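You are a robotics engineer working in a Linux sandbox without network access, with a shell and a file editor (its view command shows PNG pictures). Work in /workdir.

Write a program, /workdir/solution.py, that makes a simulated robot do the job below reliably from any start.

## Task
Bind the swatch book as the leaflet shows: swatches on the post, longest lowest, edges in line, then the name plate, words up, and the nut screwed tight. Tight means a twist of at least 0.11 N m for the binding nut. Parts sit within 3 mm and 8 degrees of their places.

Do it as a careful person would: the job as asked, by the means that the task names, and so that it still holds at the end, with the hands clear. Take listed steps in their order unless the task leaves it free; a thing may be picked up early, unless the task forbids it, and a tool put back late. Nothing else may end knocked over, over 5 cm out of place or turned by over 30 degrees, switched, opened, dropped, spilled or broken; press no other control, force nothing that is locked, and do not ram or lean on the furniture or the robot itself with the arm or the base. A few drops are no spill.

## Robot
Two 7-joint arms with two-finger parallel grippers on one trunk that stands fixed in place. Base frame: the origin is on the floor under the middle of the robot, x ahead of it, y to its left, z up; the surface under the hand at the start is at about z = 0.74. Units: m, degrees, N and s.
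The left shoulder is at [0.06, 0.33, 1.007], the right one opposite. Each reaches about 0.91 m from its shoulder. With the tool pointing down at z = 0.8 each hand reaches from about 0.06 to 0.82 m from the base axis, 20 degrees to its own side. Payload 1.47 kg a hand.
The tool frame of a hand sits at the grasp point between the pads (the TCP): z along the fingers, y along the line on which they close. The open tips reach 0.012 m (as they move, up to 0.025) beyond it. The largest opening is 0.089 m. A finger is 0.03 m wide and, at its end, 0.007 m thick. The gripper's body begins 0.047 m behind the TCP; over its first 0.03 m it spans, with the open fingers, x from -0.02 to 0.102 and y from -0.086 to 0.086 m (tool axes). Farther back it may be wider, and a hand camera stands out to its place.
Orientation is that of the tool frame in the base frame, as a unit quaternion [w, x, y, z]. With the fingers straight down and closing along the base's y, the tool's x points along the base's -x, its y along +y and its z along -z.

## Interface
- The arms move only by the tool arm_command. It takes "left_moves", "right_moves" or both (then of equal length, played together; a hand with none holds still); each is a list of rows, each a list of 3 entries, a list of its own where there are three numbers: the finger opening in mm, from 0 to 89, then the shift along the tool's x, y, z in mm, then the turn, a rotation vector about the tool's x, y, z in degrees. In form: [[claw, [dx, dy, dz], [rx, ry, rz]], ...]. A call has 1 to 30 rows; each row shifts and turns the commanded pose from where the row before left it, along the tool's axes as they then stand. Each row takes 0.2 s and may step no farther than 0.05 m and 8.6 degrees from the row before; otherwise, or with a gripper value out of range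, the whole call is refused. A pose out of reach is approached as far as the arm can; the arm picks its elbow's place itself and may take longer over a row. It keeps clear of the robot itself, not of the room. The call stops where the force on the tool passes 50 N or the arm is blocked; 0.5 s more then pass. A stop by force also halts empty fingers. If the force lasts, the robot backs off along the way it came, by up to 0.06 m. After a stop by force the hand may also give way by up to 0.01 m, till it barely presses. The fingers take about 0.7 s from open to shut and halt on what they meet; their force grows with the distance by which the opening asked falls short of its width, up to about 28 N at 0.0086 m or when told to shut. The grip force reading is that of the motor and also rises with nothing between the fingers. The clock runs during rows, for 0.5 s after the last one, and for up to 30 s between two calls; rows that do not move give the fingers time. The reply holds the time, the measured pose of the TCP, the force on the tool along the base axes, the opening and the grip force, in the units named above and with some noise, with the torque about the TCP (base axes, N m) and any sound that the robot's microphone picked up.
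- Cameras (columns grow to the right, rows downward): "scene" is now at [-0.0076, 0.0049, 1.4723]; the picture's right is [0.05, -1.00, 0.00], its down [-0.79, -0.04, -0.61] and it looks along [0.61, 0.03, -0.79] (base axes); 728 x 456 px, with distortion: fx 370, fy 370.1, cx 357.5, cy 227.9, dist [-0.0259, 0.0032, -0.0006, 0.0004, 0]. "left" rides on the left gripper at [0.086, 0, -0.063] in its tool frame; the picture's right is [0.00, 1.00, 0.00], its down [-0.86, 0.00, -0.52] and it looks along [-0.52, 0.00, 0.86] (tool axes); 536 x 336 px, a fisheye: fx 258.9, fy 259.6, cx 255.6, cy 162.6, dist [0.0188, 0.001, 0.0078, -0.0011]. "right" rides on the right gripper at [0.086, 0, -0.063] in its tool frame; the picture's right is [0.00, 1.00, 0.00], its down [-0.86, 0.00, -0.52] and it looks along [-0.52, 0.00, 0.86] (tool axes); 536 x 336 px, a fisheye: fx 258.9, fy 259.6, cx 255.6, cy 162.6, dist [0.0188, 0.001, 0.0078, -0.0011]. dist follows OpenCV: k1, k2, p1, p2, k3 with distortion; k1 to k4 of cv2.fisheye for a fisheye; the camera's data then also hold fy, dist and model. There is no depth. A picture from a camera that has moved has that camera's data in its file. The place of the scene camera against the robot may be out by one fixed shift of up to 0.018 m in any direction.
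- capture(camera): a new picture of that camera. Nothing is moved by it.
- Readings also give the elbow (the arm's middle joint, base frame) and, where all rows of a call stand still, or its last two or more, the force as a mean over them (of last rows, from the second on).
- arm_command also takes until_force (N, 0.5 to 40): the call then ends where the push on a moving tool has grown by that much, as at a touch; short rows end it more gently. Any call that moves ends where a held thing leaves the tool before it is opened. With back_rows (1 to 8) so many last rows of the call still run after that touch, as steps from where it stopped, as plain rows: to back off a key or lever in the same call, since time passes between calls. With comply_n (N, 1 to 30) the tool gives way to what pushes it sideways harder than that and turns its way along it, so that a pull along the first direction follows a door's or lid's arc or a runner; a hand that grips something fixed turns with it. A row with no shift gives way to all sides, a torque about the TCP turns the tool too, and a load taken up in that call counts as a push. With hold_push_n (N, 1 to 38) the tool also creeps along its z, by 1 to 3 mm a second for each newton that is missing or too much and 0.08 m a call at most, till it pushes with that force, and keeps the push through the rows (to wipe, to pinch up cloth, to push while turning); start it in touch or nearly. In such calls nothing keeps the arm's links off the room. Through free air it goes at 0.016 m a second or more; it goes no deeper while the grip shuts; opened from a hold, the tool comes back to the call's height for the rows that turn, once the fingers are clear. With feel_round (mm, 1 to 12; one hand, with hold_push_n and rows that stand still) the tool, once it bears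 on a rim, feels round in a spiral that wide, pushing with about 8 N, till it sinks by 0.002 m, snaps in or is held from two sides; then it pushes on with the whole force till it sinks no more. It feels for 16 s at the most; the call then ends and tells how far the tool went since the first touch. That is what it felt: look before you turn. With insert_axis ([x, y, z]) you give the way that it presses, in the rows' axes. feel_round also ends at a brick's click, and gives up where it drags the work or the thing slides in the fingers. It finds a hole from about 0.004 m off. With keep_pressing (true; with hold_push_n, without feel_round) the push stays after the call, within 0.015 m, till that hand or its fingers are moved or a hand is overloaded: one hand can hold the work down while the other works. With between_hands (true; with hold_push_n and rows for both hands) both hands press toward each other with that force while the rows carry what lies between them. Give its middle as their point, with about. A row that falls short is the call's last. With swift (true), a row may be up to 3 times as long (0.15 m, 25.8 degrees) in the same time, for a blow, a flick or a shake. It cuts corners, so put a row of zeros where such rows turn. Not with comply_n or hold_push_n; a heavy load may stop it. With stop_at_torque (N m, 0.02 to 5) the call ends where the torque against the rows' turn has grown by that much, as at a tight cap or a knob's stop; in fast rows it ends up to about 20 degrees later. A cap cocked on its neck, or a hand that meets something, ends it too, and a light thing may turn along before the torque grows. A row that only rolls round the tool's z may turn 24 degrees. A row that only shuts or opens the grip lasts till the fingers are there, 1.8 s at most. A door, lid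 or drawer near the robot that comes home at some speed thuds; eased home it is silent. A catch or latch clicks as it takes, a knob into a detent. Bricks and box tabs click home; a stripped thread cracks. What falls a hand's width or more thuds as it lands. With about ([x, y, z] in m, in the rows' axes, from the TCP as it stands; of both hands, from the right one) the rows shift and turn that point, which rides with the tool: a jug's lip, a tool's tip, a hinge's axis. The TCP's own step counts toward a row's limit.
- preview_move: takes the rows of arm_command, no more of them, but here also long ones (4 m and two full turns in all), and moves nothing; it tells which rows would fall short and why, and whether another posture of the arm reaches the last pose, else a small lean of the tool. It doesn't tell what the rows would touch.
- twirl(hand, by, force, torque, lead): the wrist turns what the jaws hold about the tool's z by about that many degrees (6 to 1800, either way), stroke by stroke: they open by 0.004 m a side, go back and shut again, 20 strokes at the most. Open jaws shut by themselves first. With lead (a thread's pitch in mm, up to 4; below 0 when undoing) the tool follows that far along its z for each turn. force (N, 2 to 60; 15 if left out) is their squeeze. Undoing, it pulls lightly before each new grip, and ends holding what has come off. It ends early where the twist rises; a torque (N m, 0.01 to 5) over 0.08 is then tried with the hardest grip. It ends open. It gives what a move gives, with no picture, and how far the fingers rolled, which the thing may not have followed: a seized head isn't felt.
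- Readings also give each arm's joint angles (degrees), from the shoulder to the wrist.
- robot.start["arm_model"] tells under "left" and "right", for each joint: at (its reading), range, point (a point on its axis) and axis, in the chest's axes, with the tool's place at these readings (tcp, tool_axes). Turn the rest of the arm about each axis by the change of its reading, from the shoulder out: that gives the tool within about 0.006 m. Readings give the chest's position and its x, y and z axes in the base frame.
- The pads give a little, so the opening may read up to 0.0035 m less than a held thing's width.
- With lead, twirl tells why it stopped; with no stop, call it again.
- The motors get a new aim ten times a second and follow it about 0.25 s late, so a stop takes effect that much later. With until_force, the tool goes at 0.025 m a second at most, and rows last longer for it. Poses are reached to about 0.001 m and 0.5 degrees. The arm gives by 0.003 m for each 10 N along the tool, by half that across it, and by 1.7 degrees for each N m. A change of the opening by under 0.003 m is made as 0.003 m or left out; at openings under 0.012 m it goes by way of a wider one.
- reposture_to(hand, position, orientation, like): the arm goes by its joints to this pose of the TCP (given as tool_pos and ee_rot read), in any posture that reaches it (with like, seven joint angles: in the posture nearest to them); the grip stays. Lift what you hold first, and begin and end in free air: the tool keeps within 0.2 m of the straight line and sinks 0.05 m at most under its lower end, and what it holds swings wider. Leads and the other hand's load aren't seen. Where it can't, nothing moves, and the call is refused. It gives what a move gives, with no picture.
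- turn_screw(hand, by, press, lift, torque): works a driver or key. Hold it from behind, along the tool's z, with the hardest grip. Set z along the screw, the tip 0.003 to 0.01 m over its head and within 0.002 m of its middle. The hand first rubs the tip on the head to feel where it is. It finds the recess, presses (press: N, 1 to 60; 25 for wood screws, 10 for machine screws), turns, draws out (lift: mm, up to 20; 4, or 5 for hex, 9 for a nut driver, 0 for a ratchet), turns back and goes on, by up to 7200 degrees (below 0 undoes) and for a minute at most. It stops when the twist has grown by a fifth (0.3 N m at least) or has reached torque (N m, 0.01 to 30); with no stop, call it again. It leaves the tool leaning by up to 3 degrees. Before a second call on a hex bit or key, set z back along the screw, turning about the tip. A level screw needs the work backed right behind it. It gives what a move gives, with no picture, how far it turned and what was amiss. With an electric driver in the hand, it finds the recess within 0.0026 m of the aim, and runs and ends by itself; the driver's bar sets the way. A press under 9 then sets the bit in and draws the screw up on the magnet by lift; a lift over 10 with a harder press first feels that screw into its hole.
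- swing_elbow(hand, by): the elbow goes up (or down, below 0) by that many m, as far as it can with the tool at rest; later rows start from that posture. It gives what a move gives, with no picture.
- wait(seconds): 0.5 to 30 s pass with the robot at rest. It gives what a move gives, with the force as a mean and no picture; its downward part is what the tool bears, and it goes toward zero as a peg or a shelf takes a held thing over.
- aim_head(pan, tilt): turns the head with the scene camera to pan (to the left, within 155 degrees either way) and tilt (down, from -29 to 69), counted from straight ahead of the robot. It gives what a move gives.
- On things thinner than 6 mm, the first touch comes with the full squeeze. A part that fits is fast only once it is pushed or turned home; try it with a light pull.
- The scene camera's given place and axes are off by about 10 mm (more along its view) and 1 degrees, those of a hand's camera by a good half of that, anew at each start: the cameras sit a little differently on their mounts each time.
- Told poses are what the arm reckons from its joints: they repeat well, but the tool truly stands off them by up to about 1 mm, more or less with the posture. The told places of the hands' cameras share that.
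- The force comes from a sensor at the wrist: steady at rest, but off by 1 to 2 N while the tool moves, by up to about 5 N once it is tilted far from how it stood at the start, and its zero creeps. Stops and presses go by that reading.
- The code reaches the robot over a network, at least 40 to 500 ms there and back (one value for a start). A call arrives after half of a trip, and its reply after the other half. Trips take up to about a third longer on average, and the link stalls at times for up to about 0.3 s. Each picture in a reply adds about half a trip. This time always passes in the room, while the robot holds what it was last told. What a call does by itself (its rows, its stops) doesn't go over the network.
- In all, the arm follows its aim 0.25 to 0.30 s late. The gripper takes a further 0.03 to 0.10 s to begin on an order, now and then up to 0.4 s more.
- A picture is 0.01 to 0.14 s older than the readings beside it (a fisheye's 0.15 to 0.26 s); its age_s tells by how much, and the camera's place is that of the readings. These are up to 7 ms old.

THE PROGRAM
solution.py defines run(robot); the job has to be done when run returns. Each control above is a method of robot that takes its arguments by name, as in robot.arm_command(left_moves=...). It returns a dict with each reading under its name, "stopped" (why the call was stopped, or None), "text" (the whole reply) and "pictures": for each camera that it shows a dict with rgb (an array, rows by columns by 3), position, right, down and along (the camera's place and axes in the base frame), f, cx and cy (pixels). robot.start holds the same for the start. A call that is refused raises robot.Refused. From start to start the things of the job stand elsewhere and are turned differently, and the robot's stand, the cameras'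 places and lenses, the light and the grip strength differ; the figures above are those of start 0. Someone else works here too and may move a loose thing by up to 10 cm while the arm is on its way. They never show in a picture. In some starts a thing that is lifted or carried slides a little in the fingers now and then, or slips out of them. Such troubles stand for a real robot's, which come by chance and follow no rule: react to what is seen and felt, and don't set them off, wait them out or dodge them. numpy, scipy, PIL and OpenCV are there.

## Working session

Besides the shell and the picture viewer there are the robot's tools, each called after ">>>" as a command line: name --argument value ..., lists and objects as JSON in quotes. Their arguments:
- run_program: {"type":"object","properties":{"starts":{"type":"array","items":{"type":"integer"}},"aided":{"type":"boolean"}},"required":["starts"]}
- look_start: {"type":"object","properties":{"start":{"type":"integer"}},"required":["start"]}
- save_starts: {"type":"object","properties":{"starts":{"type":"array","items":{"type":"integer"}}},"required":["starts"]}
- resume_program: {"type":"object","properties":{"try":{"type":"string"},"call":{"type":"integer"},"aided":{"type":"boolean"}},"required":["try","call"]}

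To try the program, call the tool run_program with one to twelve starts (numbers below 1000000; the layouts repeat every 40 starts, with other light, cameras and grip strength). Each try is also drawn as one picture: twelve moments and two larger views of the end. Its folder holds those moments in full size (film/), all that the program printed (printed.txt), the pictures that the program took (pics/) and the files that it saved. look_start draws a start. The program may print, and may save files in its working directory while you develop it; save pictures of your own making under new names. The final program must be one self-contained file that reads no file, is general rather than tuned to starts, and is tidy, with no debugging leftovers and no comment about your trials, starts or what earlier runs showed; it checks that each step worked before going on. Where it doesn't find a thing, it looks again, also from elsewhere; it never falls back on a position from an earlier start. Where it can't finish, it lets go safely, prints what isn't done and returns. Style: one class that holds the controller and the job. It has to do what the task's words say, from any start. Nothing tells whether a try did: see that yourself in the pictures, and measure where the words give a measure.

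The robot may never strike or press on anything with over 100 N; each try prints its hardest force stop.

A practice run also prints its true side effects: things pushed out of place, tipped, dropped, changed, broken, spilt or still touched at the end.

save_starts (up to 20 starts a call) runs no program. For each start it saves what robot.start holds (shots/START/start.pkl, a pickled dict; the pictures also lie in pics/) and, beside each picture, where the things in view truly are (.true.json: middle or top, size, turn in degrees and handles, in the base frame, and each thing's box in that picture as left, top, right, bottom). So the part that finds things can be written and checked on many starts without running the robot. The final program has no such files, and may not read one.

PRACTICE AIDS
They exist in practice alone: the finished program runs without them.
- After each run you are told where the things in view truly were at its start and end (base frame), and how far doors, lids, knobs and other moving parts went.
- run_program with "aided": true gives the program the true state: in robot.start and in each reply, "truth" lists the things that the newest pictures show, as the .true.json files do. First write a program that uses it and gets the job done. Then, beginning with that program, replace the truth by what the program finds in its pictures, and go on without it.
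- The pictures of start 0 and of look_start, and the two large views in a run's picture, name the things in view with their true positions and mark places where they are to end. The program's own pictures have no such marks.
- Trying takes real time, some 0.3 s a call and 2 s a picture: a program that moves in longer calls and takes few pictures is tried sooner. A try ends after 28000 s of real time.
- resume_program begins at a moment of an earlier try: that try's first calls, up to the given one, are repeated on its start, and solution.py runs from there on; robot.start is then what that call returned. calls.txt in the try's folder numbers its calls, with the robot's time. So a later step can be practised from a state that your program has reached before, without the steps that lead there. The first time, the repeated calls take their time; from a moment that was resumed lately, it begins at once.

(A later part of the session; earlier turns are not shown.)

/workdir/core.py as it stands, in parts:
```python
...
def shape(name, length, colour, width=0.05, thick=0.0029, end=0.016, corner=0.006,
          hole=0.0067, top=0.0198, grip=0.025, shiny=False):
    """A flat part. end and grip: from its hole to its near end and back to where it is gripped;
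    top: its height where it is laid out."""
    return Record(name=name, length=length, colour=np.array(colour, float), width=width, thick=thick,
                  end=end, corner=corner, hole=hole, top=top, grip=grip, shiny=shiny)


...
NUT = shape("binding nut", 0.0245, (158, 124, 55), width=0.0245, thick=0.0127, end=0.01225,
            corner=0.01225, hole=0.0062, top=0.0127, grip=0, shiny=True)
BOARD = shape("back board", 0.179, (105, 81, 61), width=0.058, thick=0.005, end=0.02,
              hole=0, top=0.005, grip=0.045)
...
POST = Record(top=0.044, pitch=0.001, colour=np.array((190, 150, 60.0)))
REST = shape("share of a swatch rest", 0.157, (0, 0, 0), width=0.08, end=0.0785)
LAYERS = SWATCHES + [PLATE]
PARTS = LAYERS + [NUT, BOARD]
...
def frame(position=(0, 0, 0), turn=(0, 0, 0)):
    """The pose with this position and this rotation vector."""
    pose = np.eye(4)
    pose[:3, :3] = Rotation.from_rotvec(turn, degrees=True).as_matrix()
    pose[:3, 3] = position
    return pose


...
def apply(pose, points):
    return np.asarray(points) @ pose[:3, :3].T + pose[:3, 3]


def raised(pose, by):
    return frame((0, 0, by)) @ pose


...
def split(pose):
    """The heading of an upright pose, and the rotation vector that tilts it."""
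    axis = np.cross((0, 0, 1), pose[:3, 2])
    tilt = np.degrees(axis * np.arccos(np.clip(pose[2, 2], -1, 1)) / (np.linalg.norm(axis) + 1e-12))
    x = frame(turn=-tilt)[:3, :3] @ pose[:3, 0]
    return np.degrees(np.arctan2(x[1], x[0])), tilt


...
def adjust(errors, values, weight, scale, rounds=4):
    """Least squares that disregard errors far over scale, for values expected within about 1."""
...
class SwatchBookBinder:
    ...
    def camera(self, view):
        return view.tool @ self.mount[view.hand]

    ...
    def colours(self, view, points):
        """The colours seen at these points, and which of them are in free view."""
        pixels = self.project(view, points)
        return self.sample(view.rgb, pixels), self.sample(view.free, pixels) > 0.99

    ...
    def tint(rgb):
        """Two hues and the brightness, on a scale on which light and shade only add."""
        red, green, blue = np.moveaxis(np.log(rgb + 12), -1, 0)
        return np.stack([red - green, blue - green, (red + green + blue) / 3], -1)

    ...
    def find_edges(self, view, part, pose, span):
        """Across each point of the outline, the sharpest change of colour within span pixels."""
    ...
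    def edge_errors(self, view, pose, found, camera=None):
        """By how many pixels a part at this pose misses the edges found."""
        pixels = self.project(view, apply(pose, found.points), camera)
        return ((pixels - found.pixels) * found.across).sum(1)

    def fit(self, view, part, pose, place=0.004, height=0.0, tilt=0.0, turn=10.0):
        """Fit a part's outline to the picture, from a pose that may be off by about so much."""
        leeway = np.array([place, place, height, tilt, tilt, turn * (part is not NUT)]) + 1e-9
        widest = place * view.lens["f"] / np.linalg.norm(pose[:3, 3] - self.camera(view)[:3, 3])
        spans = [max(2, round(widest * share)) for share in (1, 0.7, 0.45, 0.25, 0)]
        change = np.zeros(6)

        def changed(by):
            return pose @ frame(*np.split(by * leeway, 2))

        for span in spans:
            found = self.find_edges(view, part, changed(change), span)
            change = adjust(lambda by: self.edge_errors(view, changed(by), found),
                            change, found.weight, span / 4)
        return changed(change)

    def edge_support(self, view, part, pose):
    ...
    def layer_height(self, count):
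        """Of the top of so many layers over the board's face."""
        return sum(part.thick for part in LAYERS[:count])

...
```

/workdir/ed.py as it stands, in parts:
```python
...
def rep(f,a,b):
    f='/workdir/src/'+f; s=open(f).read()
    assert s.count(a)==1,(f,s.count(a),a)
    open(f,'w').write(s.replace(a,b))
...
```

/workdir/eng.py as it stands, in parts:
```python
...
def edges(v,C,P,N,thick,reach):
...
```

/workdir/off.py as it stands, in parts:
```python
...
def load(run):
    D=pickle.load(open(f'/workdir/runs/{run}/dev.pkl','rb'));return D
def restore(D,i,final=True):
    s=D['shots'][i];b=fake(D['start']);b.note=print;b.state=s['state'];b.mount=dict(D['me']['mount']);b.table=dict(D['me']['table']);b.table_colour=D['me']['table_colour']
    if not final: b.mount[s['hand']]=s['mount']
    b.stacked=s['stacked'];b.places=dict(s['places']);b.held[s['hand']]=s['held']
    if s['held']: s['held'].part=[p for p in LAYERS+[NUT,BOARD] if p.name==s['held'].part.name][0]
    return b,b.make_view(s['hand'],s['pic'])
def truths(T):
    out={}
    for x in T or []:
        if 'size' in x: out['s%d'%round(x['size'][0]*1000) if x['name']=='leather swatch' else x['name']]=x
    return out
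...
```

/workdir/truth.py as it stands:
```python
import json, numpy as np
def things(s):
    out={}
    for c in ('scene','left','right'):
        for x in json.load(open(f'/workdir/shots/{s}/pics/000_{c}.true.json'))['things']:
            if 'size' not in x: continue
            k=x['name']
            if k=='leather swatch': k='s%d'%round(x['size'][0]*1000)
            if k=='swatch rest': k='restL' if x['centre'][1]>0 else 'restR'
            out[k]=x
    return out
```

```bash
cd /workdir && cat src/50_job.py
```

```text
    # -------------------------------------------------------------- handling

    def grasp_pose(self, hand, part, pose, grip):
        """The tool's pose with the fingers at the part's long sides and the camera at its near end."""
        point, reach = apply(pose, (-grip, 0, -part.thick / 2)), tip_reach(part.width)
        tool = self.within_reach(hand, pose @ frame((-grip, 0, reach - part.thick / 2)) @ FACE_DOWN, point)
        tips = finger_tips(tool, part.width)[..., 2]
        floor = self.table[hand] + (0.002 if part is NUT else -0.0008)
        # A thin part rolls out of the grip unless both tips reach well below its edges.
        return raised(tool, max(point[2] + part.thick / 2 - max(0.006, part.thick) - tips.mean(1).max(),
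                                floor - tips.min()))

    def choose_grasp(self, part, goal):
        """The hand, the part's pose and the place of the grip that leave the most room and reach."""
        pose, room = self.places[part.name], self.free_room(without=part)
        if part is not NUT and part is not BOARD:
            return self.nearest_hand(pose), pose, part.grip + (0, 0, 0.015, -0.01)[self.misses % 4]
        grips = np.arange(0.02, 0.13, 0.005) if part is BOARD else [0]
        poses = [level(pose[:3, 3], heading) for heading in range(0, 360, 15)] if part is NUT else [pose]

        def merit(option):
            hand, pose, grip = option
            ends = [pose] if goal is None or part is NUT else [pose, goal]
            tools = [end @ frame((-grip, 0, 0.02)) @ FACE_DOWN for end in ends]
            wrist = max(abs(wrap(heading_of(end) - self.bearing(hand, end))) for end in ends)
            spare = min(self.spare_reach(hand, tool) for tool in tools)
            return (min(0.008, *(room(apply(end, finger_room(part, grip))).min() for end in ends))
                    + 0.2 * min(0.03, spare) + 0.01 * spare - 0.05 * abs(grip - part.grip)
                    - 0.1 * max(0, apply(pose, (0.06 - grip, 0, 0))[0] - self.area[:, 0].max())
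                    - 1e-5 * wrist - 1e-4 * max(0, wrist - 150))

        return max(itertools.product(HANDS, poses, grips), key=merit)

    def pick(self, part, goal=None):
        """Look at the part and take it up; returns the hand, or None if the part was not got."""
        hand, pose, grip = self.choose_grasp(part, goal)
        self.set_claw(hand, part.width + 0.014)
        tool = self.grasp_pose(hand, part, pose, grip)
        height = self.table[hand] + CARRY_HEIGHT + 0.025
        if part is BOARD:
            self.inspect(hand)
            found = self.places[part.name]
        else:
            self.travel(hand, raised(tool, height - tool[2, 3]), still=3)
            view = self.look(hand)
            found = self.find(view, part, middle(part, pose), 0.02, heading_of(pose) + np.arange(-8, 9, 4))
            if found is None:
                self.note("NOT FOUND", part.name)  #D
                self.locate(part)
                return None
            self.places[part.name] = found = level(found[:3, 3], heading_of(pose)) if part is NUT else found
            self.note("seen", part.name, 1000 * (found - pose)[:3, 3], heading_of(found) - heading_of(pose), self.support(view, part, found))  #D
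        if apart(found, pose) > 0.015:
            self.note("MOVED", part.name)  #D
            return None
        tool = self.grasp_pose(hand, part, found, grip)
        self.travel(hand, raised(tool, height - tool[2, 3]), still=1)
        self.lower(hand, self.tool(hand)[2, 3] - tool[2, 3])
        self.note("at pick", 1000 * (self.tool(hand) - tool)[:3, 3], "lean", tilt_of(tool @ FACE_DOWN), "grip", grip)  #D
        if self.tool(hand)[2, 3] - tool[2, 3] < 0.002:
            self.set_claw(hand, part.width - 0.006)
            pose = FACE_DOWN @ np.linalg.inv(self.tool(hand)) @ found
            self.held[hand] = Record(part=part, pose=FACE_DOWN @ frame(pose[:3, 3], split(pose)[1]))
            self.note("gripped", part.name, self.opening(hand), self.state[hand + "_gripper_force"], 1000 * self.held[hand].pose[:3, 3], self.state[hand + "_contact_force"])  #D
            if self.is_holding(hand) and self.rise(hand) and self.is_holding(hand):
                return hand
        self.note("PICK MISSED", part.name, self.opening(hand))  #D
        self.misses += 1
        self.release(hand)
        return None

    def release(self, hand):
        """Open the fingers a little and lift them off."""
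        if self.held[hand]:
            self.places[self.held[hand].part.name] = self.upright(hand)
            self.set_claw(hand, self.held[hand].part.width + 0.012)
            self.held[hand] = None
        self.rise(hand)

    def upright(self, hand):
        """Where the held part would lie if the hand let it go now."""
        held = self.held[hand]
        pose = self.tool(hand) @ held.pose
        return level((*pose[:2, 3], self.places[held.part.name][2, 3]), heading_of(pose))

    def put_down(self, hand, pose):
        """Carry the held part to a pose, lower it till it bears, and let it go."""
        tool = pose @ np.linalg.inv(self.held[hand].pose)
        lift = max(0.01, self.carrying_height(hand) - tool[2, 3])
        if self.is_holding(hand) and self.travel(hand, raised(tool, lift), still=1):
            self.lower(hand, lift + 0.002, force=2.5)
        self.release(hand)

    def see_held(self, view):
        """Measure how the part sits in the fingers, and mask it out; False if it does not show."""
        held, fingers = self.held[view.hand], view.tool @ FACE_DOWN
        depth = held.pose[2, 3]
        for side in (1, -1):
            self.hide(view, apply(fingers, [(x, side * y, -depth) for x in (0.012, -0.13) for y in (0.015, 0.04)]))

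        def shown(pose):
            return self.support(view, held.part, pose, (0, 4, 4) if held.part is NUT else (0, 1, 3, 4, 4))

        expected = view.tool @ held.pose
        pose = self.fit(view, held.part, expected, place=0.002, height=0.0005, tilt=0.3, turn=0)
        self.note("held", 1000 * (np.linalg.inv(view.tool) @ pose)[:3, 3], np.array([self.support(view, held.part, pose, [e]) for e in range(5)]))  #D
        if shown(pose) < 0.85:
            slides = [expected @ frame((x, 0, z)) for x in np.arange(-0.012, 0.013, 0.004) for z in (0.002, -0.002)]
            loose = max((self.fit(view, held.part, slid, place=0.003, height=0.003, tilt=4, turn=1)
                         for slid in slides), key=shown)
            self.note("SLID?", shown(pose), shown(loose), 1000 * (np.linalg.inv(view.tool) @ loose)[:3, 3], turn_of(np.linalg.inv(fingers) @ loose))  #D
            if shown(loose) > shown(pose) + 0.1:
                pose = loose
        good = shown(pose) > 0.55
        if good:
            held.pose = np.linalg.inv(view.tool) @ pose
        points = self.outline(held.part)[0]
        self.hide(view, apply(pose, np.vstack([points, points - (0, 0, held.part.thick)])))
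        return good

    # -------------------------------------------------------------- stacking

    def inspect(self, hand):
        """Look at the book from above and note where it lies; returns the view."""
        for _ in range(4):
            book = self.places[BOARD.name]
            view = self.look_at(hand, middle(BOARD, book), heading_of(book), 0.19)
            centre = np.array([*middle(BOARD, book)[:2], self.table[hand] + BOARD.top])
            found = self.find(view, BOARD, centre, 0.02, heading_of(book) + np.arange(-8, 9, 4), slack=0.0003)
            if found is None:       # something may lie across it
                found = self.fit(view, BOARD, book, place=0.002, turn=1)
            if self.support(view, BOARD, found) > 0.55:
                self.places[BOARD.name] = found
                self.note("book", 1000 * (found - book)[:3, 3], heading_of(found), self.support(view, BOARD, found), self.book_likeness(view, found))  #D
                return view
            self.note("BOOK NOT FOUND")  #D
            self.locate(BOARD)
        raise RuntimeError("the book does not show clearly")

    def bring_book(self):
        """Move the board if the hands cannot both work on it where it lies."""
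        for _ in range(6):
            if self.book_place is not None and apart(self.book_place, self.places[BOARD.name]) < 0.008:
                return
            goal = self.better_place()
            if goal is None:
                self.book_place = self.places[BOARD.name]
            elif hand := self.pick(BOARD, goal):
                self.put_down(hand, goal)
                self.inspect(hand)
        raise RuntimeError("the board could not be brought within reach")

    def bring_nut(self):
        """Lay the nut nearer if a hand has to lean to reach it."""
        for _ in range(6):
            hand, pose, grip = self.choose_grasp(NUT, None)
            if tilt_of(self.grasp_pose(hand, NUT, pose, grip) @ FACE_DOWN) < 1:
                return
            spots = self.spots()
            spot = spots[self.bareness(spots).argmax()]
            if hand := self.pick(NUT):
                self.put_down(hand, level(spot + (0, 0, pose[2, 3]), heading_of(self.upright(hand))))
        raise RuntimeError("the nut could not be brought within reach")

    def thread(self, hand):
        """Put the held part's hole over the post and slide it down; False if it did not go on."""
        held, book = self.held[hand], self.places[BOARD.name]
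        part, camera = held.part, self.mount[hand][:3, 3]
        heading = self.bearing(hand, book) if part is NUT else heading_of(book)
        top = np.array([*book[:2, 3], self.table[hand] + POST.top])
        for _ in range(4):
            above = 0.004 - camera[0], camera[1], self.carrying_height(hand) - top[2]
            lookout = level(top, heading) @ frame(above) @ FACE_DOWN
            if not self.travel(hand, self.within_reach(hand, lookout, apply(lookout, camera)), still=3):
                return False
            view = self.look(hand)
            if not self.see_held(view) or (top := self.find_post(view, top)) is None:
                return False
            hole = held.pose[:3, 3]
            hover = level(top + (0, 0, part.thick + 0.003), heading) @ np.linalg.inv(held.pose)
            if not self.settle(hand, hover, hole):
                return False
            self.note("hover", 1000 * (apply(self.tool(hand), hole) - top))  #D
            if not self.lower(hand, 0.007, step=0.001) and part is NUT and self.is_holding(hand):
                self.send(hand, [STILL] * 3, hold_push_n=4, feel_round=3)
            depth = top[2] + part.thick - apply(self.tool(hand), hole)[2]
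            self.note("through", 1000 * depth, 1000 * (apply(self.tool(hand), hole) - top), self.state[hand + "_contact_force"])  #D
            if depth > 0.003:
                self.slide_down(hand)
                return True
        return False

    def slide_down(self, hand):
        """Lower the threaded part till the finger tips near the stack, or the nut meets its thread."""
        part = self.held[hand].part
        if part is NUT:
            self.lower(hand, 0.003, step=0.001)
            return
        floor = self.table[hand] + BOARD.thick + self.layer_height(self.stacked) + 0.0007
        angles = np.radians(np.arange(0, 361, 45))
        circle = [(0, 0, 0), *((0.0007 * np.cos(a), 0.0007 * np.sin(a), 0.0005) for a in angles), (0, 0, 0.0005)]
        for _ in range(5):
            left = finger_tips(self.tool(hand), part.width)[..., 2].min() - floor
            if left < 0.001 or self.lower(hand, left, step=0.003) or not self.is_holding(hand):
                break
            # It has caught on the step under the thread: circling under a light push frees it.
            self.send(hand, [(step, np.zeros(3)) for step in np.diff(circle, axis=0)])
        self.note("down", 1000 * (finger_tips(self.tool(hand), part.width)[..., 2].min() - floor), self.state[hand + "_contact_force"])  #D

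    def is_on_post(self, view, part):
        """Whether the view shows the part on the post, right on top of the stack."""
        book = self.places[BOARD.name]
        if part is NUT:
            return self.find_nut(view) is not None
        pose, support = self.find_layer(view, book, self.stacked)
        beyond_post = [(x, y, 0) for x in (0.007, 0.011) for y in (-0.018, -0.012, 0.012, 0.018)]
        rgb = np.median(self.colours(view, apply(pose, beyond_post))[0], axis=0)
        own, under = (self.likeness(rgb, layer.colour, hue=0.16, light=0.6)
                      for layer in (part, PARTS[self.stacked - 1]))
        self.note("layer", part.name, 1000 * (np.linalg.inv(book) @ pose)[:3, 3], wrap(heading_of(pose) - heading_of(book)), self.edge_support(view, part, pose), own, under)  #D
        far_end = self.stacked == 0 or self.support(view, part, pose, [2]) > 0.5     # the label outshines the first
        return apart(pose, book) < 0.003 and support > 0.5 and far_end and own > max(under / 2, 0.1)

    def add(self, part):
        """Put the next part on the post, trying again till the camera shows it there."""
        self.misses = 0
        for _ in range(10):
            self.bring_book()
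            if part is NUT:
                self.bring_nut()
            if not (hand := self.pick(part)):
                continue
            if self.thread(hand):
                self.release(hand)
            else:
                self.note("THREAD FAILED", part.name, self.opening(hand))  #D
                self.put_down(hand, self.places[part.name])
            if self.is_on_post(self.inspect(hand), part):
                self.stacked += 1
                return
            self.note("NOT ON POST", part.name)  #D
            self.locate(part)
        raise RuntimeError(f"the {part.name} did not go onto the post")

    # --------------------------------------------------------------- binding

    def out_of_line(self, view):
        """The names of the layers whose middles stand over 2 mm or 4 degrees off the board's line."""
        book, names = self.places[BOARD.name], []
        for index, part in enumerate(LAYERS):
            turn, support = self.layer_turn(view, book, index)
            self.note("line", part.name, turn, support)  #D
            if support < 0.3 or abs(turn) > min(4, np.degrees(0.002 / (part.length / 2 - part.end))):
                names.append(part.name)
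        return names

    def square_up(self, hand):
        """Close the fingers on the sides of the stack, which brings all its edges in line."""
        width = SWATCHES[0].width
        tool = self.places[BOARD.name] @ frame((-0.02, 0, tip_reach(width) + 0.001)) @ FACE_DOWN
        self.set_claw(hand, 0.08)
        self.travel(hand, raised(tool, self.carrying_height(hand) - tool[2, 3]))
        self.settle(hand, raised(tool, 0.04))
        if self.lower(hand, self.tool(hand)[2, 3] - tool[2, 3]):
            self.set_claw(hand, width - 0.004)
            self.note("squared", self.opening(hand), 1000 * (self.tool(hand) - tool)[:3, 3], self.state[hand + "_contact_force"])  #D
            self.set_claw(hand, 0.07)
        self.rise(hand)

    def steady(self, hand):
        """Press on the label with shut fingers, leaning away from the other arm; False if it is not felt."""
        label = apply(self.places[BOARD.name], (LABEL.end - 0.008, 0, 0))
        label[2] = self.table[hand] + BOARD.top
        tool = level(label, -70 * HANDS[hand]) @ frame(turn=(0, -35, 0)) @ FACE_DOWN @ frame((0.015, 0, -tip_reach(0)))
        tool = self.within_reach(hand, tool, label)
        self.set_claw(hand, 0)
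        self.move(hand, raised(tool, 0.07), still=1)
        distance, angle = self.miss(hand, raised(tool, 0.07))
        touched = distance < 0.004 and angle < 3 and not self.lower(hand, 0.074, step=0.003)
        self.note("steady", distance, angle, touched, 1000 * (self.tool(hand) - tool)[:3, 3], self.state[hand + "_joint angles"])  #D
        return touched and self.miss(hand, tool)[0] < 0.004 and self.send(
            hand, [STILL] * 3, hold_push_n=10, keep_pressing=True,
            insert_axis=(-self.tool(hand)[2, :3]).tolist())

    def roll(self, hand, by, sink=0.0, still=0, **stops):
        """Turn the tool about its z, clockwise from above, sinking so far meanwhile; False if stopped."""
        count = int(abs(by) / 22) + 1
        return self.send(hand, [((0, 0, sink / count), (0, 0, by / count))] * count + [STILL] * still, **stops)

    def tighten(self, hand):
        """Turn the nut in small steps till the fingers slip on it; returns the twist that it bore."""
        zero, twists = self.state[hand + "_torque"][2], [0, 0]
        self.set_claw(hand, 0)
        while len(twists) < 12 and sorted(twists)[-2] < 1.5 * TIGHT:
            self.roll(hand, 10, still=3)
            twists.append(self.state[hand + "_torque"][2] - zero)
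            if twists[-1] > 2.2 * TIGHT:
                return twists[-1]
        self.note("twists", np.array(twists))  #D
        return sorted(twists)[-2]

    def screw(self, hand, helper):
        """Screw the nut down stroke by stroke while the other hand holds the board; returns the twist."""
        book = self.places[BOARD.name]
        bearing = self.bearing(hand, book)
        heading = bearing + wrap(heading_of(book) - bearing)
        first = min(heading + 115, bearing + 165)       # the camera keeps off the helper's side
        stroke = first - max(heading - 115, bearing - 165)
        height = self.table[hand] + BOARD.thick + self.layer_height(len(LAYERS)) + 0.005 + tip_reach(NUT.width)
        self.set_claw(hand, NUT.width + 0.012)
        self.park(helper)
        self.travel(hand, level((*book[:2, 3], height + 0.035), first) @ FACE_DOWN)
        nut = self.find_nut(self.look(hand)) if self.steady(helper) else None
        if nut is None:
            return 0
        tool = level((*nut[:2, 3], height), first) @ FACE_DOWN
        if not (self.settle(hand, raised(tool, 0.02)) and self.lower(hand, 0.02)):
            return 0
        seated, twist = False, 0
        for _ in range(int(11 * 360 / stroke)):
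            if seated:
                twist = self.tighten(hand)
                if twist > 1.15 * TIGHT:
                    break
                seated = False
            else:
                self.set_claw(hand, 0)
                if abs(self.opening(hand) - NUT.width) > 0.0025:
                    break
                seated = not self.roll(hand, stroke, 2 * POST.pitch * stroke / 360, stop_at_torque=0.08)
                self.note("stroke", seated, np.round(1000 * (self.tool(hand) - tool)[:3, 3], 1), self.state[hand + "_contact_force"], self.state[hand + "_torque"], self.state[helper + "_contact_force"], self.state[hand + "_joint angles"][6])  #D
            self.set_claw(hand, NUT.width + 0.009)
            self.roll(hand, -((first - heading_of(self.tool(hand) @ FACE_DOWN) + 30) % 360 - 30))
            if self.miss(hand, tool)[0] > 0.001:
                self.move(hand, tool)
        self.set_claw(hand, NUT.width + 0.012)
        return twist

    def bind(self):
        """Square the stack and screw the nut tight; returns the twist."""
        for _ in range(4):
            self.bring_book()
            helper = "left" if heading_of(self.places[BOARD.name]) < 0 else "right"
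            hand = other_hand(helper)
            self.inspect(hand)
            self.square_up(hand)
            view = self.inspect(hand)
            if self.find_nut(view) is None:
                self.stacked = len(LAYERS)
                self.locate(NUT)
                self.add(NUT)
                continue
            twist = self.screw(hand, helper)
            self.rise(hand)
            self.park(helper)
            view = self.inspect(hand)
            nut, crooked = self.find_nut(view), self.out_of_line(view)
            gap = None if nut is None else nut[2, 3] - NUT.thick - self.places[BOARD.name][2, 3] - self.layer_height(len(LAYERS))
            self.note("bound", twist, gap, crooked)  #D
            if twist > TIGHT and gap is not None and gap < 0.004 and not crooked:
                return twist
        raise RuntimeError(f"twist {twist:.2f} N m, out of line: {', '.join(crooked) or 'none'}")

    def clear_hands(self):
        """Put down what is held and take both hands away from the work."""
        for hand in HANDS:
            try:
                if self.held[hand]:
                    self.put_down(hand, self.places[self.held[hand].part.name])
                self.set_claw(hand, max(self.opening(hand) + 0.008, self.claw[hand]))
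                self.park(hand)
            except (RuntimeError, self.robot.Refused) as trouble:
                print(f"The {hand} hand is not clear: {trouble}")

    def run(self):
        try:
            self.take_stock()
            for part in LAYERS + [NUT]:
                self.add(part)
            print(f"The book is bound; the nut bore a twist of {self.bind():.2f} N m.")
        except (RuntimeError, self.robot.Refused) as trouble:
            left = [f"{part.name} on the post" for part in PARTS[self.stacked:-1]] + ["edges in line, nut tight"]
            print(f"Stopped: {trouble}. Not done: {', '.join(left)}.")
        self.clear_hands()


def run(robot):
    SwatchBookBinder(robot).run()
```

```bash
cd /workdir && cat mk.sh dev.py r1.py res.py ed.py lg.sh odd.sh off.py; ls; ls runs
```

```text
#!/bin/bash
# usage: mk.sh [extra files]  -> solution.py
cd /workdir; cat src/*.py > core.py; cat core.py "$@" > solution.py


import pickle, time, traceback
np.set_printoptions(precision=2, suppress=True, linewidth=200)
KEYS = {p.name: ('s%d' % round(p.length * 1000) if 'swatch' in p.name else p.name) for p in PARTS}
class Dev(SwatchBookBinder):
    def __init__(s, robot):
        s.log = open('dev.txt', 'w'); s.shots = []; s.truth = robot.start.get('truth'); s.known = {}
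        s.t0 = time.time()
        super().__init__(robot)
    def note(s, *a):
        print('%.0f' % s.state['time'], *[np.round(x, 4) if isinstance(x, float) else x for x in a], file=s.log, flush=True)
    def look(s, hand):
        r = s.robot.capture(camera=hand); s.truth = r.get('truth')
        v = s.make_view(hand, r['pictures'][hand])
        tag = '/'.join(f.name for f in traceback.extract_stack()[-4:-1])
        s.shots.append(dict(hand=hand, tag=tag, pic=r['pictures'][hand], state={k: x for k, x in s.state.items() if k not in ('pictures', 'truth', 'text', 'arm_model')}, truth=s.truth,
                            mount=s.mount[hand].copy(), table=s.table[hand], stacked=s.stacked, places=dict(s.places), held=s.held[hand] and Record(**s.held[hand].__dict__), colour=dict(s.table_colour), claw=dict(s.claw)))
        ch = []
        for x in s.truth or []:
            if 'size' not in x: continue
            k = x['name']
            if k == 'leather swatch': k = 's%d' % round(1000 * max(x['size'][:2]))
            elif k == 'swatch rest': k = 'restL' if x['centre'][1] > 0 else 'restR'
            now = np.array([*(1000 * np.array(x['centre'])), x['yaw'], x['tilt']])
            if k in s.known and (abs(now - s.known[k])[[0, 1, 2, 4]].max() > 3 or abs(wrap(now[3] - s.known[k][3])) > 3): ch.append('%s%s' % (k, np.round(now).astype(int).tolist())); s.known[k] = now
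            s.known.setdefault(k, now)
        s.note('look', len(s.shots) - 1, hand, tag, 'j', *np.round(s.state[hand + '_joint angles']).astype(int), *ch)
        return v
    def reposture(s, hand, goal):
        s.note('reposture', hand, goal[:3, 3], s.state[hand + '_joint angles']); super().reposture(hand, goal)
    def send(s, hand, rows, **k):
        r = super().send(hand, rows, **k)
        if not r: s.note('stop', hand, traceback.extract_stack()[-3].name, s.state['stopped'].split(':', 1)[-1][:70], 'F', s.state[hand + '_contact_force'], 'p', s.state[hand + '_tool_pos'])
        for l in s.state['text'].split('\n'):
            if any(w in l for w in ('sound', 'thud', 'crack', 'click', 'short', 'heard', 'microphone')): s.note('TEXT', l[:200])
        return r
    def dump(s):
        st = {k: x for k, x in s.robot.start.items()}
        pickle.dump(dict(shots=s.shots, start=st, me={k: x for k, x in s.__dict__.items() if k not in ('robot', 'log', 'shots', 'state')}), open('dev.pkl', 'wb'))
        s.note('end real', time.time() - s.t0, 'cpu', time.process_time())
    def tr(s, hand, t=''):
        T = s.robot.capture(camera=hand).get('truth') or []
        s.note(t, 'tcp', np.round(1000 * s.tool(hand)[:3, 3], 1), 'hd %.0f' % heading_of(s.tool(hand) @ FACE_DOWN), 'F', s.state[hand + '_contact_force'], 'T', s.state[hand + '_torque'], 'w', s.opening(hand),
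               [(x['name'][-5:], [round(1000 * c) for c in x['centre']], x['yaw'], x['tilt']) for x in T if x['name'] in ('binding nut', 'back board', 'name plate')])
    def T(s, hand, part, t=''):
        T = s.robot.capture(camera=hand).get('truth') or []
        x = [x for x in T if 'size' in x and (x['name'] == part.name or x['name'] == 'leather swatch' and 'swatch' in part.name and abs(max(x['size'][:2]) - part.length) < 0.004)]
        s.note(t, part.name, 'tcp', np.round(1000 * s.tool(hand)[:3, 3], 1), 'F', s.state[hand + '_contact_force'], 'w', s.opening(hand), s.state[hand + '_gripper_force'], [([round(1000 * c) for c in y['centre']], y['yaw'], y['tilt']) for y in x])
        return x[0] if x else None
def run(robot):
    b = Dev(robot)
    try:
        b.run()
    finally:
        b.dump()
"usage: res.py RUN SHOT body.py -> solution.py that restores the state at that shot; prints the call number"
import sys,pickle,subprocess,numpy as np
run,i,body=sys.argv[1],int(sys.argv[2]),sys.argv[3]
D=pickle.load(open(f'/workdir/runs/{run}/dev.pkl','rb'));s=D['shots'][i];me=D['me']
L=lambda d:'{'+','.join(f'{k!r}:np.array({np.asarray(v).tolist()})' for k,v in d.items())+'}'
h=s['held'];hand=s['hand']
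code=f'''
def restored(robot):
    class D2(Dev):
        def measure_arm(s,h): return Record(**{{k:np.array(v) for k,v in {({h:{k:np.asarray(v).tolist() for k,v in a.__dict__.items()} for h,a in me['arms'].items()})!r}[h].items()}})
        def told_mount(s,h): return {L(me['mount'])}[h]
    if 'left_tool_pos' not in robot.start: robot.start.update(robot.wait(seconds=0.5))
    b=D2(robot);b.table={ {k:float(v) for k,v in me['table'].items()} };b.table_colour={L(me['table_colour'])};b.places={L(s['places'])};b.stacked={s['stacked']}
    b.fixtures=[np.array(f) for f in {[f.tolist() for f in me['fixtures']]}];b.area=np.array({None if me['area'] is None else me['area'].tolist()});b.book_place=b.places[BOARD.name] if {me['book_place'] is not None} else None
'''
if h: code+=f"    part=[p for p in LAYERS+[NUT,BOARD] if p.name=={h.part.name!r}][0];b.held[{hand!r}]=Record(part=part,pose=np.array({h.pose.tolist()}));b.claw[{hand!r}]=part.width-0.006\n"
code+='    return b\n'
open('/workdir/v/restored.py','w').write(code)
subprocess.run(['/workdir/mk.sh','dev.py','v/restored.py',body])
calls=[l.split() for l in open(f'/workdir/runs/{run}/calls.txt') if 'capture' in l]
print('call',int(calls[len(calls)-len(D['shots'])+i][0])-1,'hand',hand,s['tag'],'stacked',s['stacked'])
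import sys
def rep(f,a,b):
    f='/workdir/src/'+f; s=open(f).read()
    assert s.count(a)==1,(f,s.count(a),a)
    open(f,'w').write(s.replace(a,b))
H,A,E,S,J='10_head.py','20_arm.py','30_eye.py','40_survey.py','50_job.py'
#!/bin/bash
# usage: lg.sh RUN [from] [n]
sed 's/ pronged buckle\[[^]]*\]//g; s/ the force on the tool changed by as much as was asked; the commanded / touch/; s/ j -\?[0-9]* -\?[0-9]* -\?[0-9]* -\?[0-9]* -\?[0-9]* -\?[0-9]* -\?[0-9]*//; s/\([0-9]\.[0-9][0-9]\)[0-9][0-9][0-9]\+/\1/g' /workdir/runs/$1/dev.txt | awk -v f=${2:-0} '$1>=f' | head -${3:-60} | cut -c1-${W:-190}
#!/bin/bash
for r in "$@"; do echo "== $r"; W=${W:-170} /workdir/lg.sh $r 0 9999 | grep "left the tool\|NOT \|MISSED\|MOVED\|FAILED\|located\|TEXT\|bound\|twists\|steady\|end real" | head -${N:-22}; done
import pickle,numpy as np,importlib,sys
from types import SimpleNamespace as NS
from core import *
from truth import things
np.set_printoptions(precision=2,suppress=True,linewidth=200)
KEY={p.name:('s%d'%round(p.length*1000) if 'swatch' in p.name else p.name) for p in LAYERS+[NUT,BOARD]}
def fake(d): return SwatchBookBinder(NS(start=d))
def true_pose(p,T):
    t=T[KEY[p.name]];return level([*t['centre'][:2],0.74+p.top],t['yaw']+180)@frame((p.length/2-p.end,0,0))
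import cv2,glob
from mont import mont
def load(run):
    D=pickle.load(open(f'/workdir/runs/{run}/dev.pkl','rb'));return D
def restore(D,i,final=True):
    s=D['shots'][i];b=fake(D['start']);b.note=print;b.state=s['state'];b.mount=dict(D['me']['mount']);b.table=dict(D['me']['table']);b.table_colour=D['me']['table_colour']
    if not final: b.mount[s['hand']]=s['mount']
    b.stacked=s['stacked'];b.places=dict(s['places']);b.held[s['hand']]=s['held']
    if s['held']: s['held'].part=[p for p in LAYERS+[NUT,BOARD] if p.name==s['held'].part.name][0]
    return b,b.make_view(s['hand'],s['pic'])
def truths(T):
    out={}
    for x in T or []:
        if 'size' in x: out['s%d'%round(x['size'][0]*1000) if x['name']=='leather swatch' else x['name']]=x
    return out
def draw(b,v,items=(),k=1,mask=False,crop=None):
    im=v.rgb[...,::-1].astype(np.uint8).copy()
    if mask: im[v.free<1]=im[v.free<1]//2+np.uint8([100,0,0])
    x0,y0,x1,y1=crop or (0,0,im.shape[1],im.shape[0]);x0=max(0,x0);y0=max(0,y0)
    im=cv2.resize(im[y0:y1,x0:x1],None,fx=k,fy=k,interpolation=cv2.INTER_CUBIC)
    for part,pose in items:
        if pose is None: continue
        for p in b.project(v,apply(pose,b.outline(part)[0])): cv2.circle(im,(int(round((p[0]-x0+.5)*k-.5)),int(round((p[1]-y0+.5)*k-.5))),0 if k<3 else 1,(0,255,255) if part is not POST else (255,0,255),-1)
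    return im
ba.py
ba2.py
base.py
col.py
core.py
dev.py
ed.py
eng.py
feas.py
lay.py
lg.sh
mk.sh
mont.py
odd.sh
off.py
orth.py
p1.py
p2.py
p3.py
pics
r1.py
r2.py
r3.py
r4.py
res.py
runs
shots
solution.py
src
start0
t_find.py
t_grasp.py
t_layer.py
t_place.py
t_stat.py
t_stock.py
t_votes.py
truth.py
v
003_start3
004_start0
005_start0
006_start0
006_start15
006_start24
006_start9
007_start0
007_start3
007_start30
008_start0
009_start0
010_start0
011_start0
012_start0
013_start0
014_start0
015_start0
016_start0
017_start0
018_start0
019_start0
020_start0
021_start0
022_start18
022_start3
022_start32
023_start3
024_start18
024_start3
024_start32
024_start35
025_start3
026_start18
026_start22
026_start25
026_start30
026_start35
026_start36
026_start43
026_start5
027_start43
```

View /workdir/start0/pics/000_scene.png

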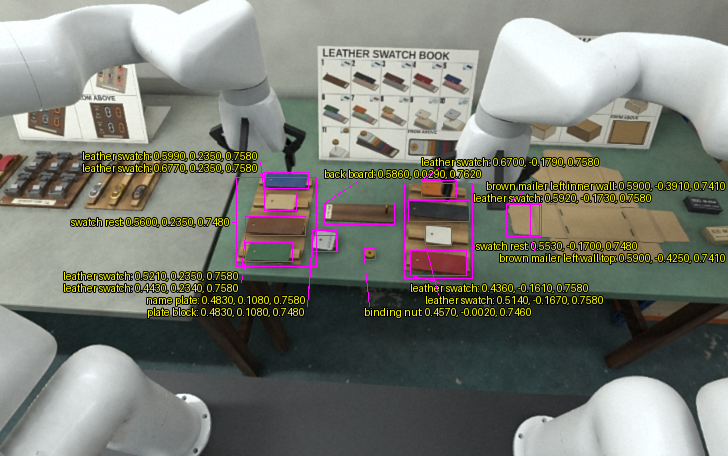

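```bash
cd /workdir && export OMP_NUM_THREADS=1 OPENBLAS_NUM_THREADS=1 && ./mk.sh && cat mont.py && cat > t_words.py <<'EOF'
from off import *
ims=[]
for run in ['024_start32','026_start36','026_start43','026_start5','026_start22','026_start25']:
    D=load(run)
    for want in (7,8):
        idx=[i for i,s in enumerate(D['shots']) if s['stacked']==want and s['tag'].endswith('add/inspect/look_at')]
        if not idx: continue
        i=idx[-1] if want==7 else idx[0]
        b,v=restore(D,i)
        book=D['shots'][min(i+1,len(D['shots'])-1)]['places'][BOARD.name]
        pose=raised(book,b.layer_height(9))
        xs=np.arange(-0.05,0.025,0.0003);ys=np.arange(-0.032,0.032,0.0003)
        P=np.stack(np.meshgrid(xs,ys,[0],indexing='ij'),-1)[:,:,0]
        rgb,free=b.colours(v,apply(pose,P))
        im=rgb[...,::-1].astype(np.uint8).copy();cv2.putText(im,f'{run[4:]} {want}',(2,12),0,0.45,(0,0,255))
        ims.append(im)
while len(ims)%6: ims.append(ims[0]*0)
cv2.imwrite('v/words.png',np.vstack([np.hstack(ims[i:i+6]) for i in range(0,len(ims),6)]))
T=truths(D['start'].get('truth'));print({k:(x['centre'],x['size'],x['yaw']) for k,x in T.items() if 'plate' in k or 'rest' in k})
EOF
python3 t_words.py
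```

```text
import sys,cv2,numpy as np
def mont(files,out,cols=2,scale=1.5):
    ims=[cv2.imread(f) if isinstance(f,str) else f for f in files]
    ims=[cv2.resize(i,None,fx=scale,fy=scale,interpolation=cv2.INTER_CUBIC) for i in ims]
    h=max(i.shape[0] for i in ims);w=max(i.shape[1] for i in ims)
    rows=(len(ims)+cols-1)//cols
    M=np.zeros((rows*h,cols*w,3),np.uint8)
    for k,i in enumerate(ims):
        M[k//cols*h:k//cols*h+i.shape[0],k%cols*w:k%cols*w+i.shape[1]]=i
    cv2.imwrite(out,M)
if __name__=='__main__':
    mont(sys.argv[4:],sys.argv[1],int(sys.argv[2]),float(sys.argv[3]))
{'name plate': ([0.542, -0.124, 0.758], [0.049, 0.05, 0.004], -80.0), 'plate block': ([0.542, -0.124, 0.748], [0.06, 0.026, 0.016], -80.0), 'swatch rest': ([0.603, 0.094, 0.748], [0.155, 0.28, 0.017], -85.0)}
```

View /workdir/v/words.png

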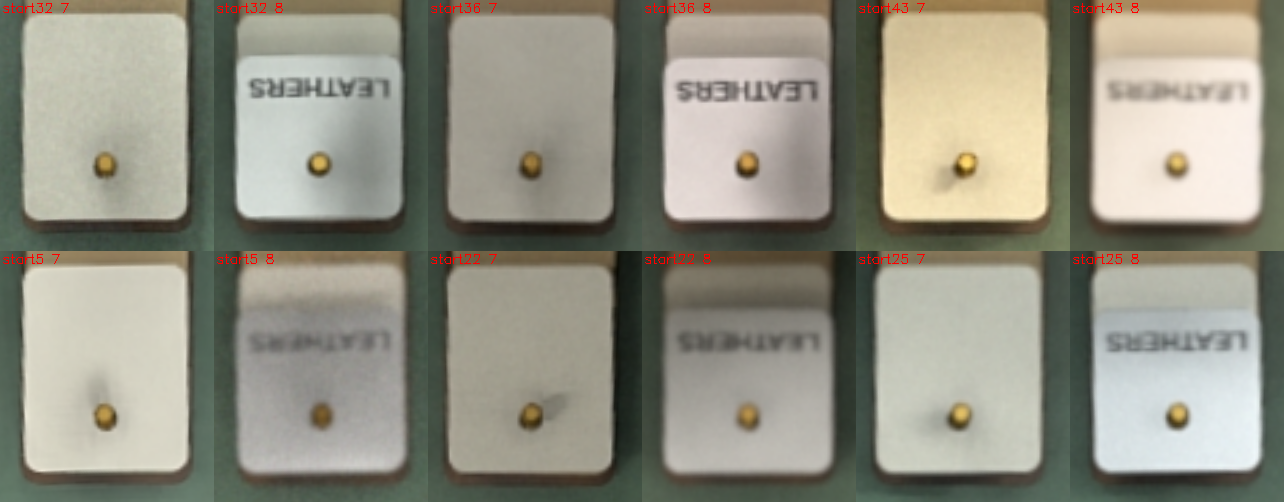

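```bash
cd /workdir && cp -r src v/src_026 && python3 - <<'EOF'
from ed import *
rep(H,'''REST = shape("share of a swatch rest", 0.157, (0, 0, 0), width=0.08, end=0.0785)
''','''REST = shape("share of a swatch rest", 0.157, (0, 0, 0), width=0.08, end=0.0785, top=0.005)
RAIL = shape("rail under a swatch", 0.144, (0, 0, 0), width=0.026, end=0.072, top=0.017)
BLOCK = shape("block under the plate", 0.06, (0, 0, 0), width=0.026, end=0.03, top=0.016)
''')
# fit over several views
rep(E,'''    def fit(self, view, part, pose, place=0.004, height=0.0, tilt=0.0, turn=10.0):
        """Fit a part's outline to the picture, from a pose that may be off by about so much."""
        leeway = np.array([place, place, height, tilt, tilt, turn * (part is not NUT)]) + 1e-9
        widest = place * view.lens["f"] / np.linalg.norm(pose[:3, 3] - self.camera(view)[:3, 3])
        spans = [max(2, round(widest * share)) for share in (1, 0.7, 0.45, 0.25, 0)]
        change = np.zeros(6)

        def changed(by):
            return pose @ frame(*np.split(by * leeway, 2))

        for span in spans:
            found = self.find_edges(view, part, changed(change), span)
            change = adjust(lambda by: self.edge_errors(view, changed(by), found),
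                            change, found.weight, span / 4)
        return changed(change)
''','''    def fit(self, views, part, pose, place=0.004, height=0.0, tilt=0.0, turn=10.0):
        """Fit a part's outline to the views, from a pose that may be off by about so much."""
        leeway = np.array([place, place, height, tilt, tilt, turn * (part is not NUT)]) + 1e-9
        widest = place * views[0].lens["f"] / np.linalg.norm(pose[:3, 3] - self.camera(views[0])[:3, 3])
        change = np.zeros(6)

        def changed(by):
            return pose @ frame(*np.split(by * leeway, 2))

        def errors(by):
            return np.concatenate([self.edge_errors(view, changed(by), edges) for view, edges in zip(views, found)])

        for share in (1, 0.7, 0.45, 0.25, 0):
            span = max(2, round(widest * share))
            found = [self.find_edges(view, part, changed(change), span) for view in views]
            change = adjust(errors, change, np.concatenate([edges.weight for edges in found]), span / 4)
        return changed(change)
''')
import re
for f in (E,S,J):
    p='/workdir/src/'+f;s=open(p).read();s=s.replace('self.fit(view,','self.fit([view],');open(p,'w').write(s)
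EOF
grep -n "self.fit(" src/*.py | cut -c1-170; ./lg.sh 026_start18 0 400 | grep -n "left the\|locate\|NOT" | head -20;  ./lg.sh 024_start3 0 400 | grep "left the\|locate\|NOT\|MOVED" | head; cat t_votes.py; python3 -c "
import pickle,numpy as np
C=pickle.load(open('v/col.pkl','rb'));print(type(C),list(C)[:12] if isinstance(C,dict) else C[:2])"
```

```text
src/30_eye.py:286:            pose = self.fit([view], part, self.turn_hole_first(view, part, pose), height=slack)
src/30_eye.py:313:        pose = self.fit([view], part, pose, place=0.001)
src/30_eye.py:333:        poses = [self.fit([view], NUT, raised(book, down + gap), place=0.003, height=0.002) for gap in (0, 0.003, 0.006)]
src/50_job.py:106:        pose = self.fit([view], held.part, expected, place=0.002, height=0.0005, tilt=0.3, turn=0)
src/50_job.py:110:            loose = max((self.fit([view], held.part, slid, place=0.003, height=0.003, tilt=4, turn=1)
src/50_job.py:132:                found = self.fit([view], BOARD, book, place=0.002, turn=1)
28:144 stop left <genexpr>  the held thing left the tool; the commanded pose is now the measured  F [-0.6, 0.4, 0.3] p [0.6707, 0.0894, 0.7901]
30:149 BOOK NOT FOUND
31:153 look 14 left inspect/locate/look_at
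32:153 located back board [0.71 0.13 0.74] 38.2912
174:601 stop left <genexpr>  the held thing left the tool; the commanded pose is now the measured  F [0.0, 0.3, 0.8] p [0.5341, 0.0821, 0.8224]
179:610 NOT ON POST name plate
180:616 look 46 left add/locate/look_at
181:619 look 47 left add/locate/look_at
182:623 look 48 left add/locate/look_at
183:630 look 49 right add/locate/look_at
184:634 look 50 left add/locate/look_at
185:638 look 51 right add/locate/look_at
186:641 look 52 left add/locate/look_at
187:645 look 53 right add/locate/look_at
188:649 look 54 right add/locate/look_at
189:654 look 55 left add/locate/look_at
190:657 look 56 left add/locate/look_at
191:657 located name plate [0.55 0.1  0.76] 89.5214
193:662 NOT FOUND name plate
194:665 look 58 left pick/locate/look_at
164 stop left <genexpr>  the held thing left the tool; the commanded pose is now the measured  F [-0.1, -0.2, 0.5] p [0.611, 0.074, 0.7918]
171 BOOK NOT FOUND
176 look 14 left inspect/locate/look_at
179 look 15 left inspect/locate/look_at
183 look 16 left inspect/locate/look_at
191 look 17 right inspect/locate/look_at
195 look 18 right inspect/locate/look_at
199 look 19 left inspect/locate/look_at
203 look 20 left inspect/locate/look_at
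207 look 21 right inspect/locate/look_at
from off import *
import time
for run in sys.argv[1:]:
    D=load(run);s=int(run.split('start')[1])%40;T=things(s)
    idx=[i for i,x in enumerate(D['shots']) if 'survey' in x['tag']]
    t0=time.time()
    for p in PARTS:
        out=[]
        for i in idx:
            b,v=restore(D,i)
            pose=b.find(v,p,np.array([0.58,0,b.table[v.hand]+p.top]),0.38)
            if pose is None: continue
            t=true_pose(p,T);d=1000*np.linalg.norm((np.array(middle(p,pose))-middle(p,t))[:2]);flip=p is not NUT and abs(wrap(heading_of(pose)-heading_of(t)))>20
            sup=[b.support(v,p,pose,[e]) for e in range(4)]
            out.append('%s%d:%.0f%s(%.0f,%.0f,%.0f,h%.0f)'%('XX' if d>12 else '',i,d,'F' if flip else '',100*np.mean(sup),100*min(sup),100*b.face_likeness(v,p,pose),b.hole_contrast(v,p,pose) or -1))
        print(run,p.name[:7],*out)
    print(time.time()-t0)
<class 'dict'> ['black swatch', 'brown swatch', 'red swatch', 'blue swatch', 'green swatch', 'orange swatch', 'tan swatch', 'white swatch', 'name plate', 'binding nut', 'back board']
```

```bash
cd /workdir && export OMP_NUM_THREADS=1 OPENBLAS_NUM_THREADS=1 && ./mk.sh && cat > t_col.py <<'EOF'
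from off import *
C=pickle.load(open('v/col.pkl','rb'));tint=SwatchBookBinder.tint
def lk(rgb,colour,hue=0.11,light=0.45,k=0.2):
    own=tint(colour);d=tint(rgb)-own
    chroma=own*(k,k,0)
    along=(d*chroma).sum(-1)
    e=(d[...,:2]**2).sum(-1)-along**2/(hue**2+(chroma**2).sum(-1))
    return np.exp(-0.5*(e/hue**2+(d[...,2]/light)**2))
for p in PARTS:
    X=np.array([np.asarray(x[-1] if isinstance(x,tuple) else x,float) for x in C[p.name]])
    T=tint(X);kw=dict(hue=0.16,light=0.8) if p.shiny else {}
    print(p.name[:6],len(X),'model',tint(p.colour),'med',np.median(T,0),'sd',T.std(0),'rgb',np.round(np.median(X,0)),'min0 %.2f min.2 %.2f'%(lk(X,p.colour,k=0,**kw).min(),lk(X,p.colour,**kw).min()),
      {q.name[:5]:round(float(lk(X,q.colour,**(dict(hue=0.16,light=0.8) if q.shiny else {})).max()),2) for q in PARTS if q is not p and lk(X,q.colour,**(dict(hue=0.16,light=0.8) if q.shiny else {})).max()>0.15})
EOF
python3 t_col.py
```

```text
black  70 model [0.   0.   4.16] med [-0.01  0.01  4.21] sd [0.03 0.05 0.13] rgb [54. 55. 56.] min0 0.35 min.2 0.35 {'white': 0.18, 'name ': 0.68, 'back ': 0.25}
brown  70 model [ 0.33 -0.24  4.51] med [ 0.29 -0.22  4.49] sd [0.05 0.05 0.09] rgb [103.  75.  58.] min0 0.16 min.2 0.29 {'tan s': 0.31, 'name ': 0.31, 'back ': 0.96}
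red sw 74 model [ 0.84 -0.03  4.4 ] med [ 0.74 -0.01  4.48] sd [0.07 0.05 0.13] rgb [137.  57.  57.] min0 0.07 min.2 0.34 {}
blue s 39 model [-0.21  0.38  4.6 ] med [-0.2   0.32  4.53] sd [0.03 0.05 0.09] rgb [ 60.  77. 110.] min0 0.25 min.2 0.42 {'name ': 0.19}
green  70 model [-0.29 -0.27  4.6 ] med [-0.26 -0.26  4.58] sd [0.05 0.05 0.09] rgb [ 78. 103.  77.] min0 0.37 min.2 0.47 {'name ': 0.24}
orange 45 model [ 0.53 -0.67  4.73] med [ 0.52 -0.62  4.7 ] sd [0.03 0.07 0.12] rgb [179. 102.  50.] min0 0.20 min.2 0.46 {'bindi': 0.22}
tan sw 70 model [ 0.15 -0.26  5.11] med [ 0.15 -0.3   5.01] sd [0.03 0.04 0.08] rgb [169. 145. 105.] min0 0.63 min.2 0.70 {'brown': 0.32, 'white': 0.58, 'name ': 0.53, 'bindi': 0.24, 'back ': 0.64}
white  83 model [ 0.03 -0.09  5.32] med [ 0.02 -0.08  5.31] sd [0.03 0.05 0.12] rgb [199. 196. 181.] min0 0.46 min.2 0.47 {'tan s': 0.71, 'name ': 0.99}
name p 58 model [-0.01 -0.03  5.24] med [-0.   -0.01  5.3 ] sd [0.03 0.04 0.24] rgb [188. 186. 193.] min0 0.78 min.2 0.78 {'black': 0.37, 'tan s': 0.27, 'white': 0.96}
bindin 60 model [ 0.22 -0.71  4.75] med [ 0.21 -0.67  4.66] sd [0.04 0.06 0.3 ] rgb [142. 110.  50.] min0 0.16 min.2 0.31 {}
back b 77 model [ 0.23 -0.24  4.53] med [ 0.22 -0.23  4.58] sd [0.05 0.07 0.18] rgb [111.  85.  64.] min0 0.17 min.2 0.22 {'brown': 0.96, 'orang': 0.15, 'tan s': 0.77, 'white': 0.54, 'name ': 0.54, 'bindi': 0.16}
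```

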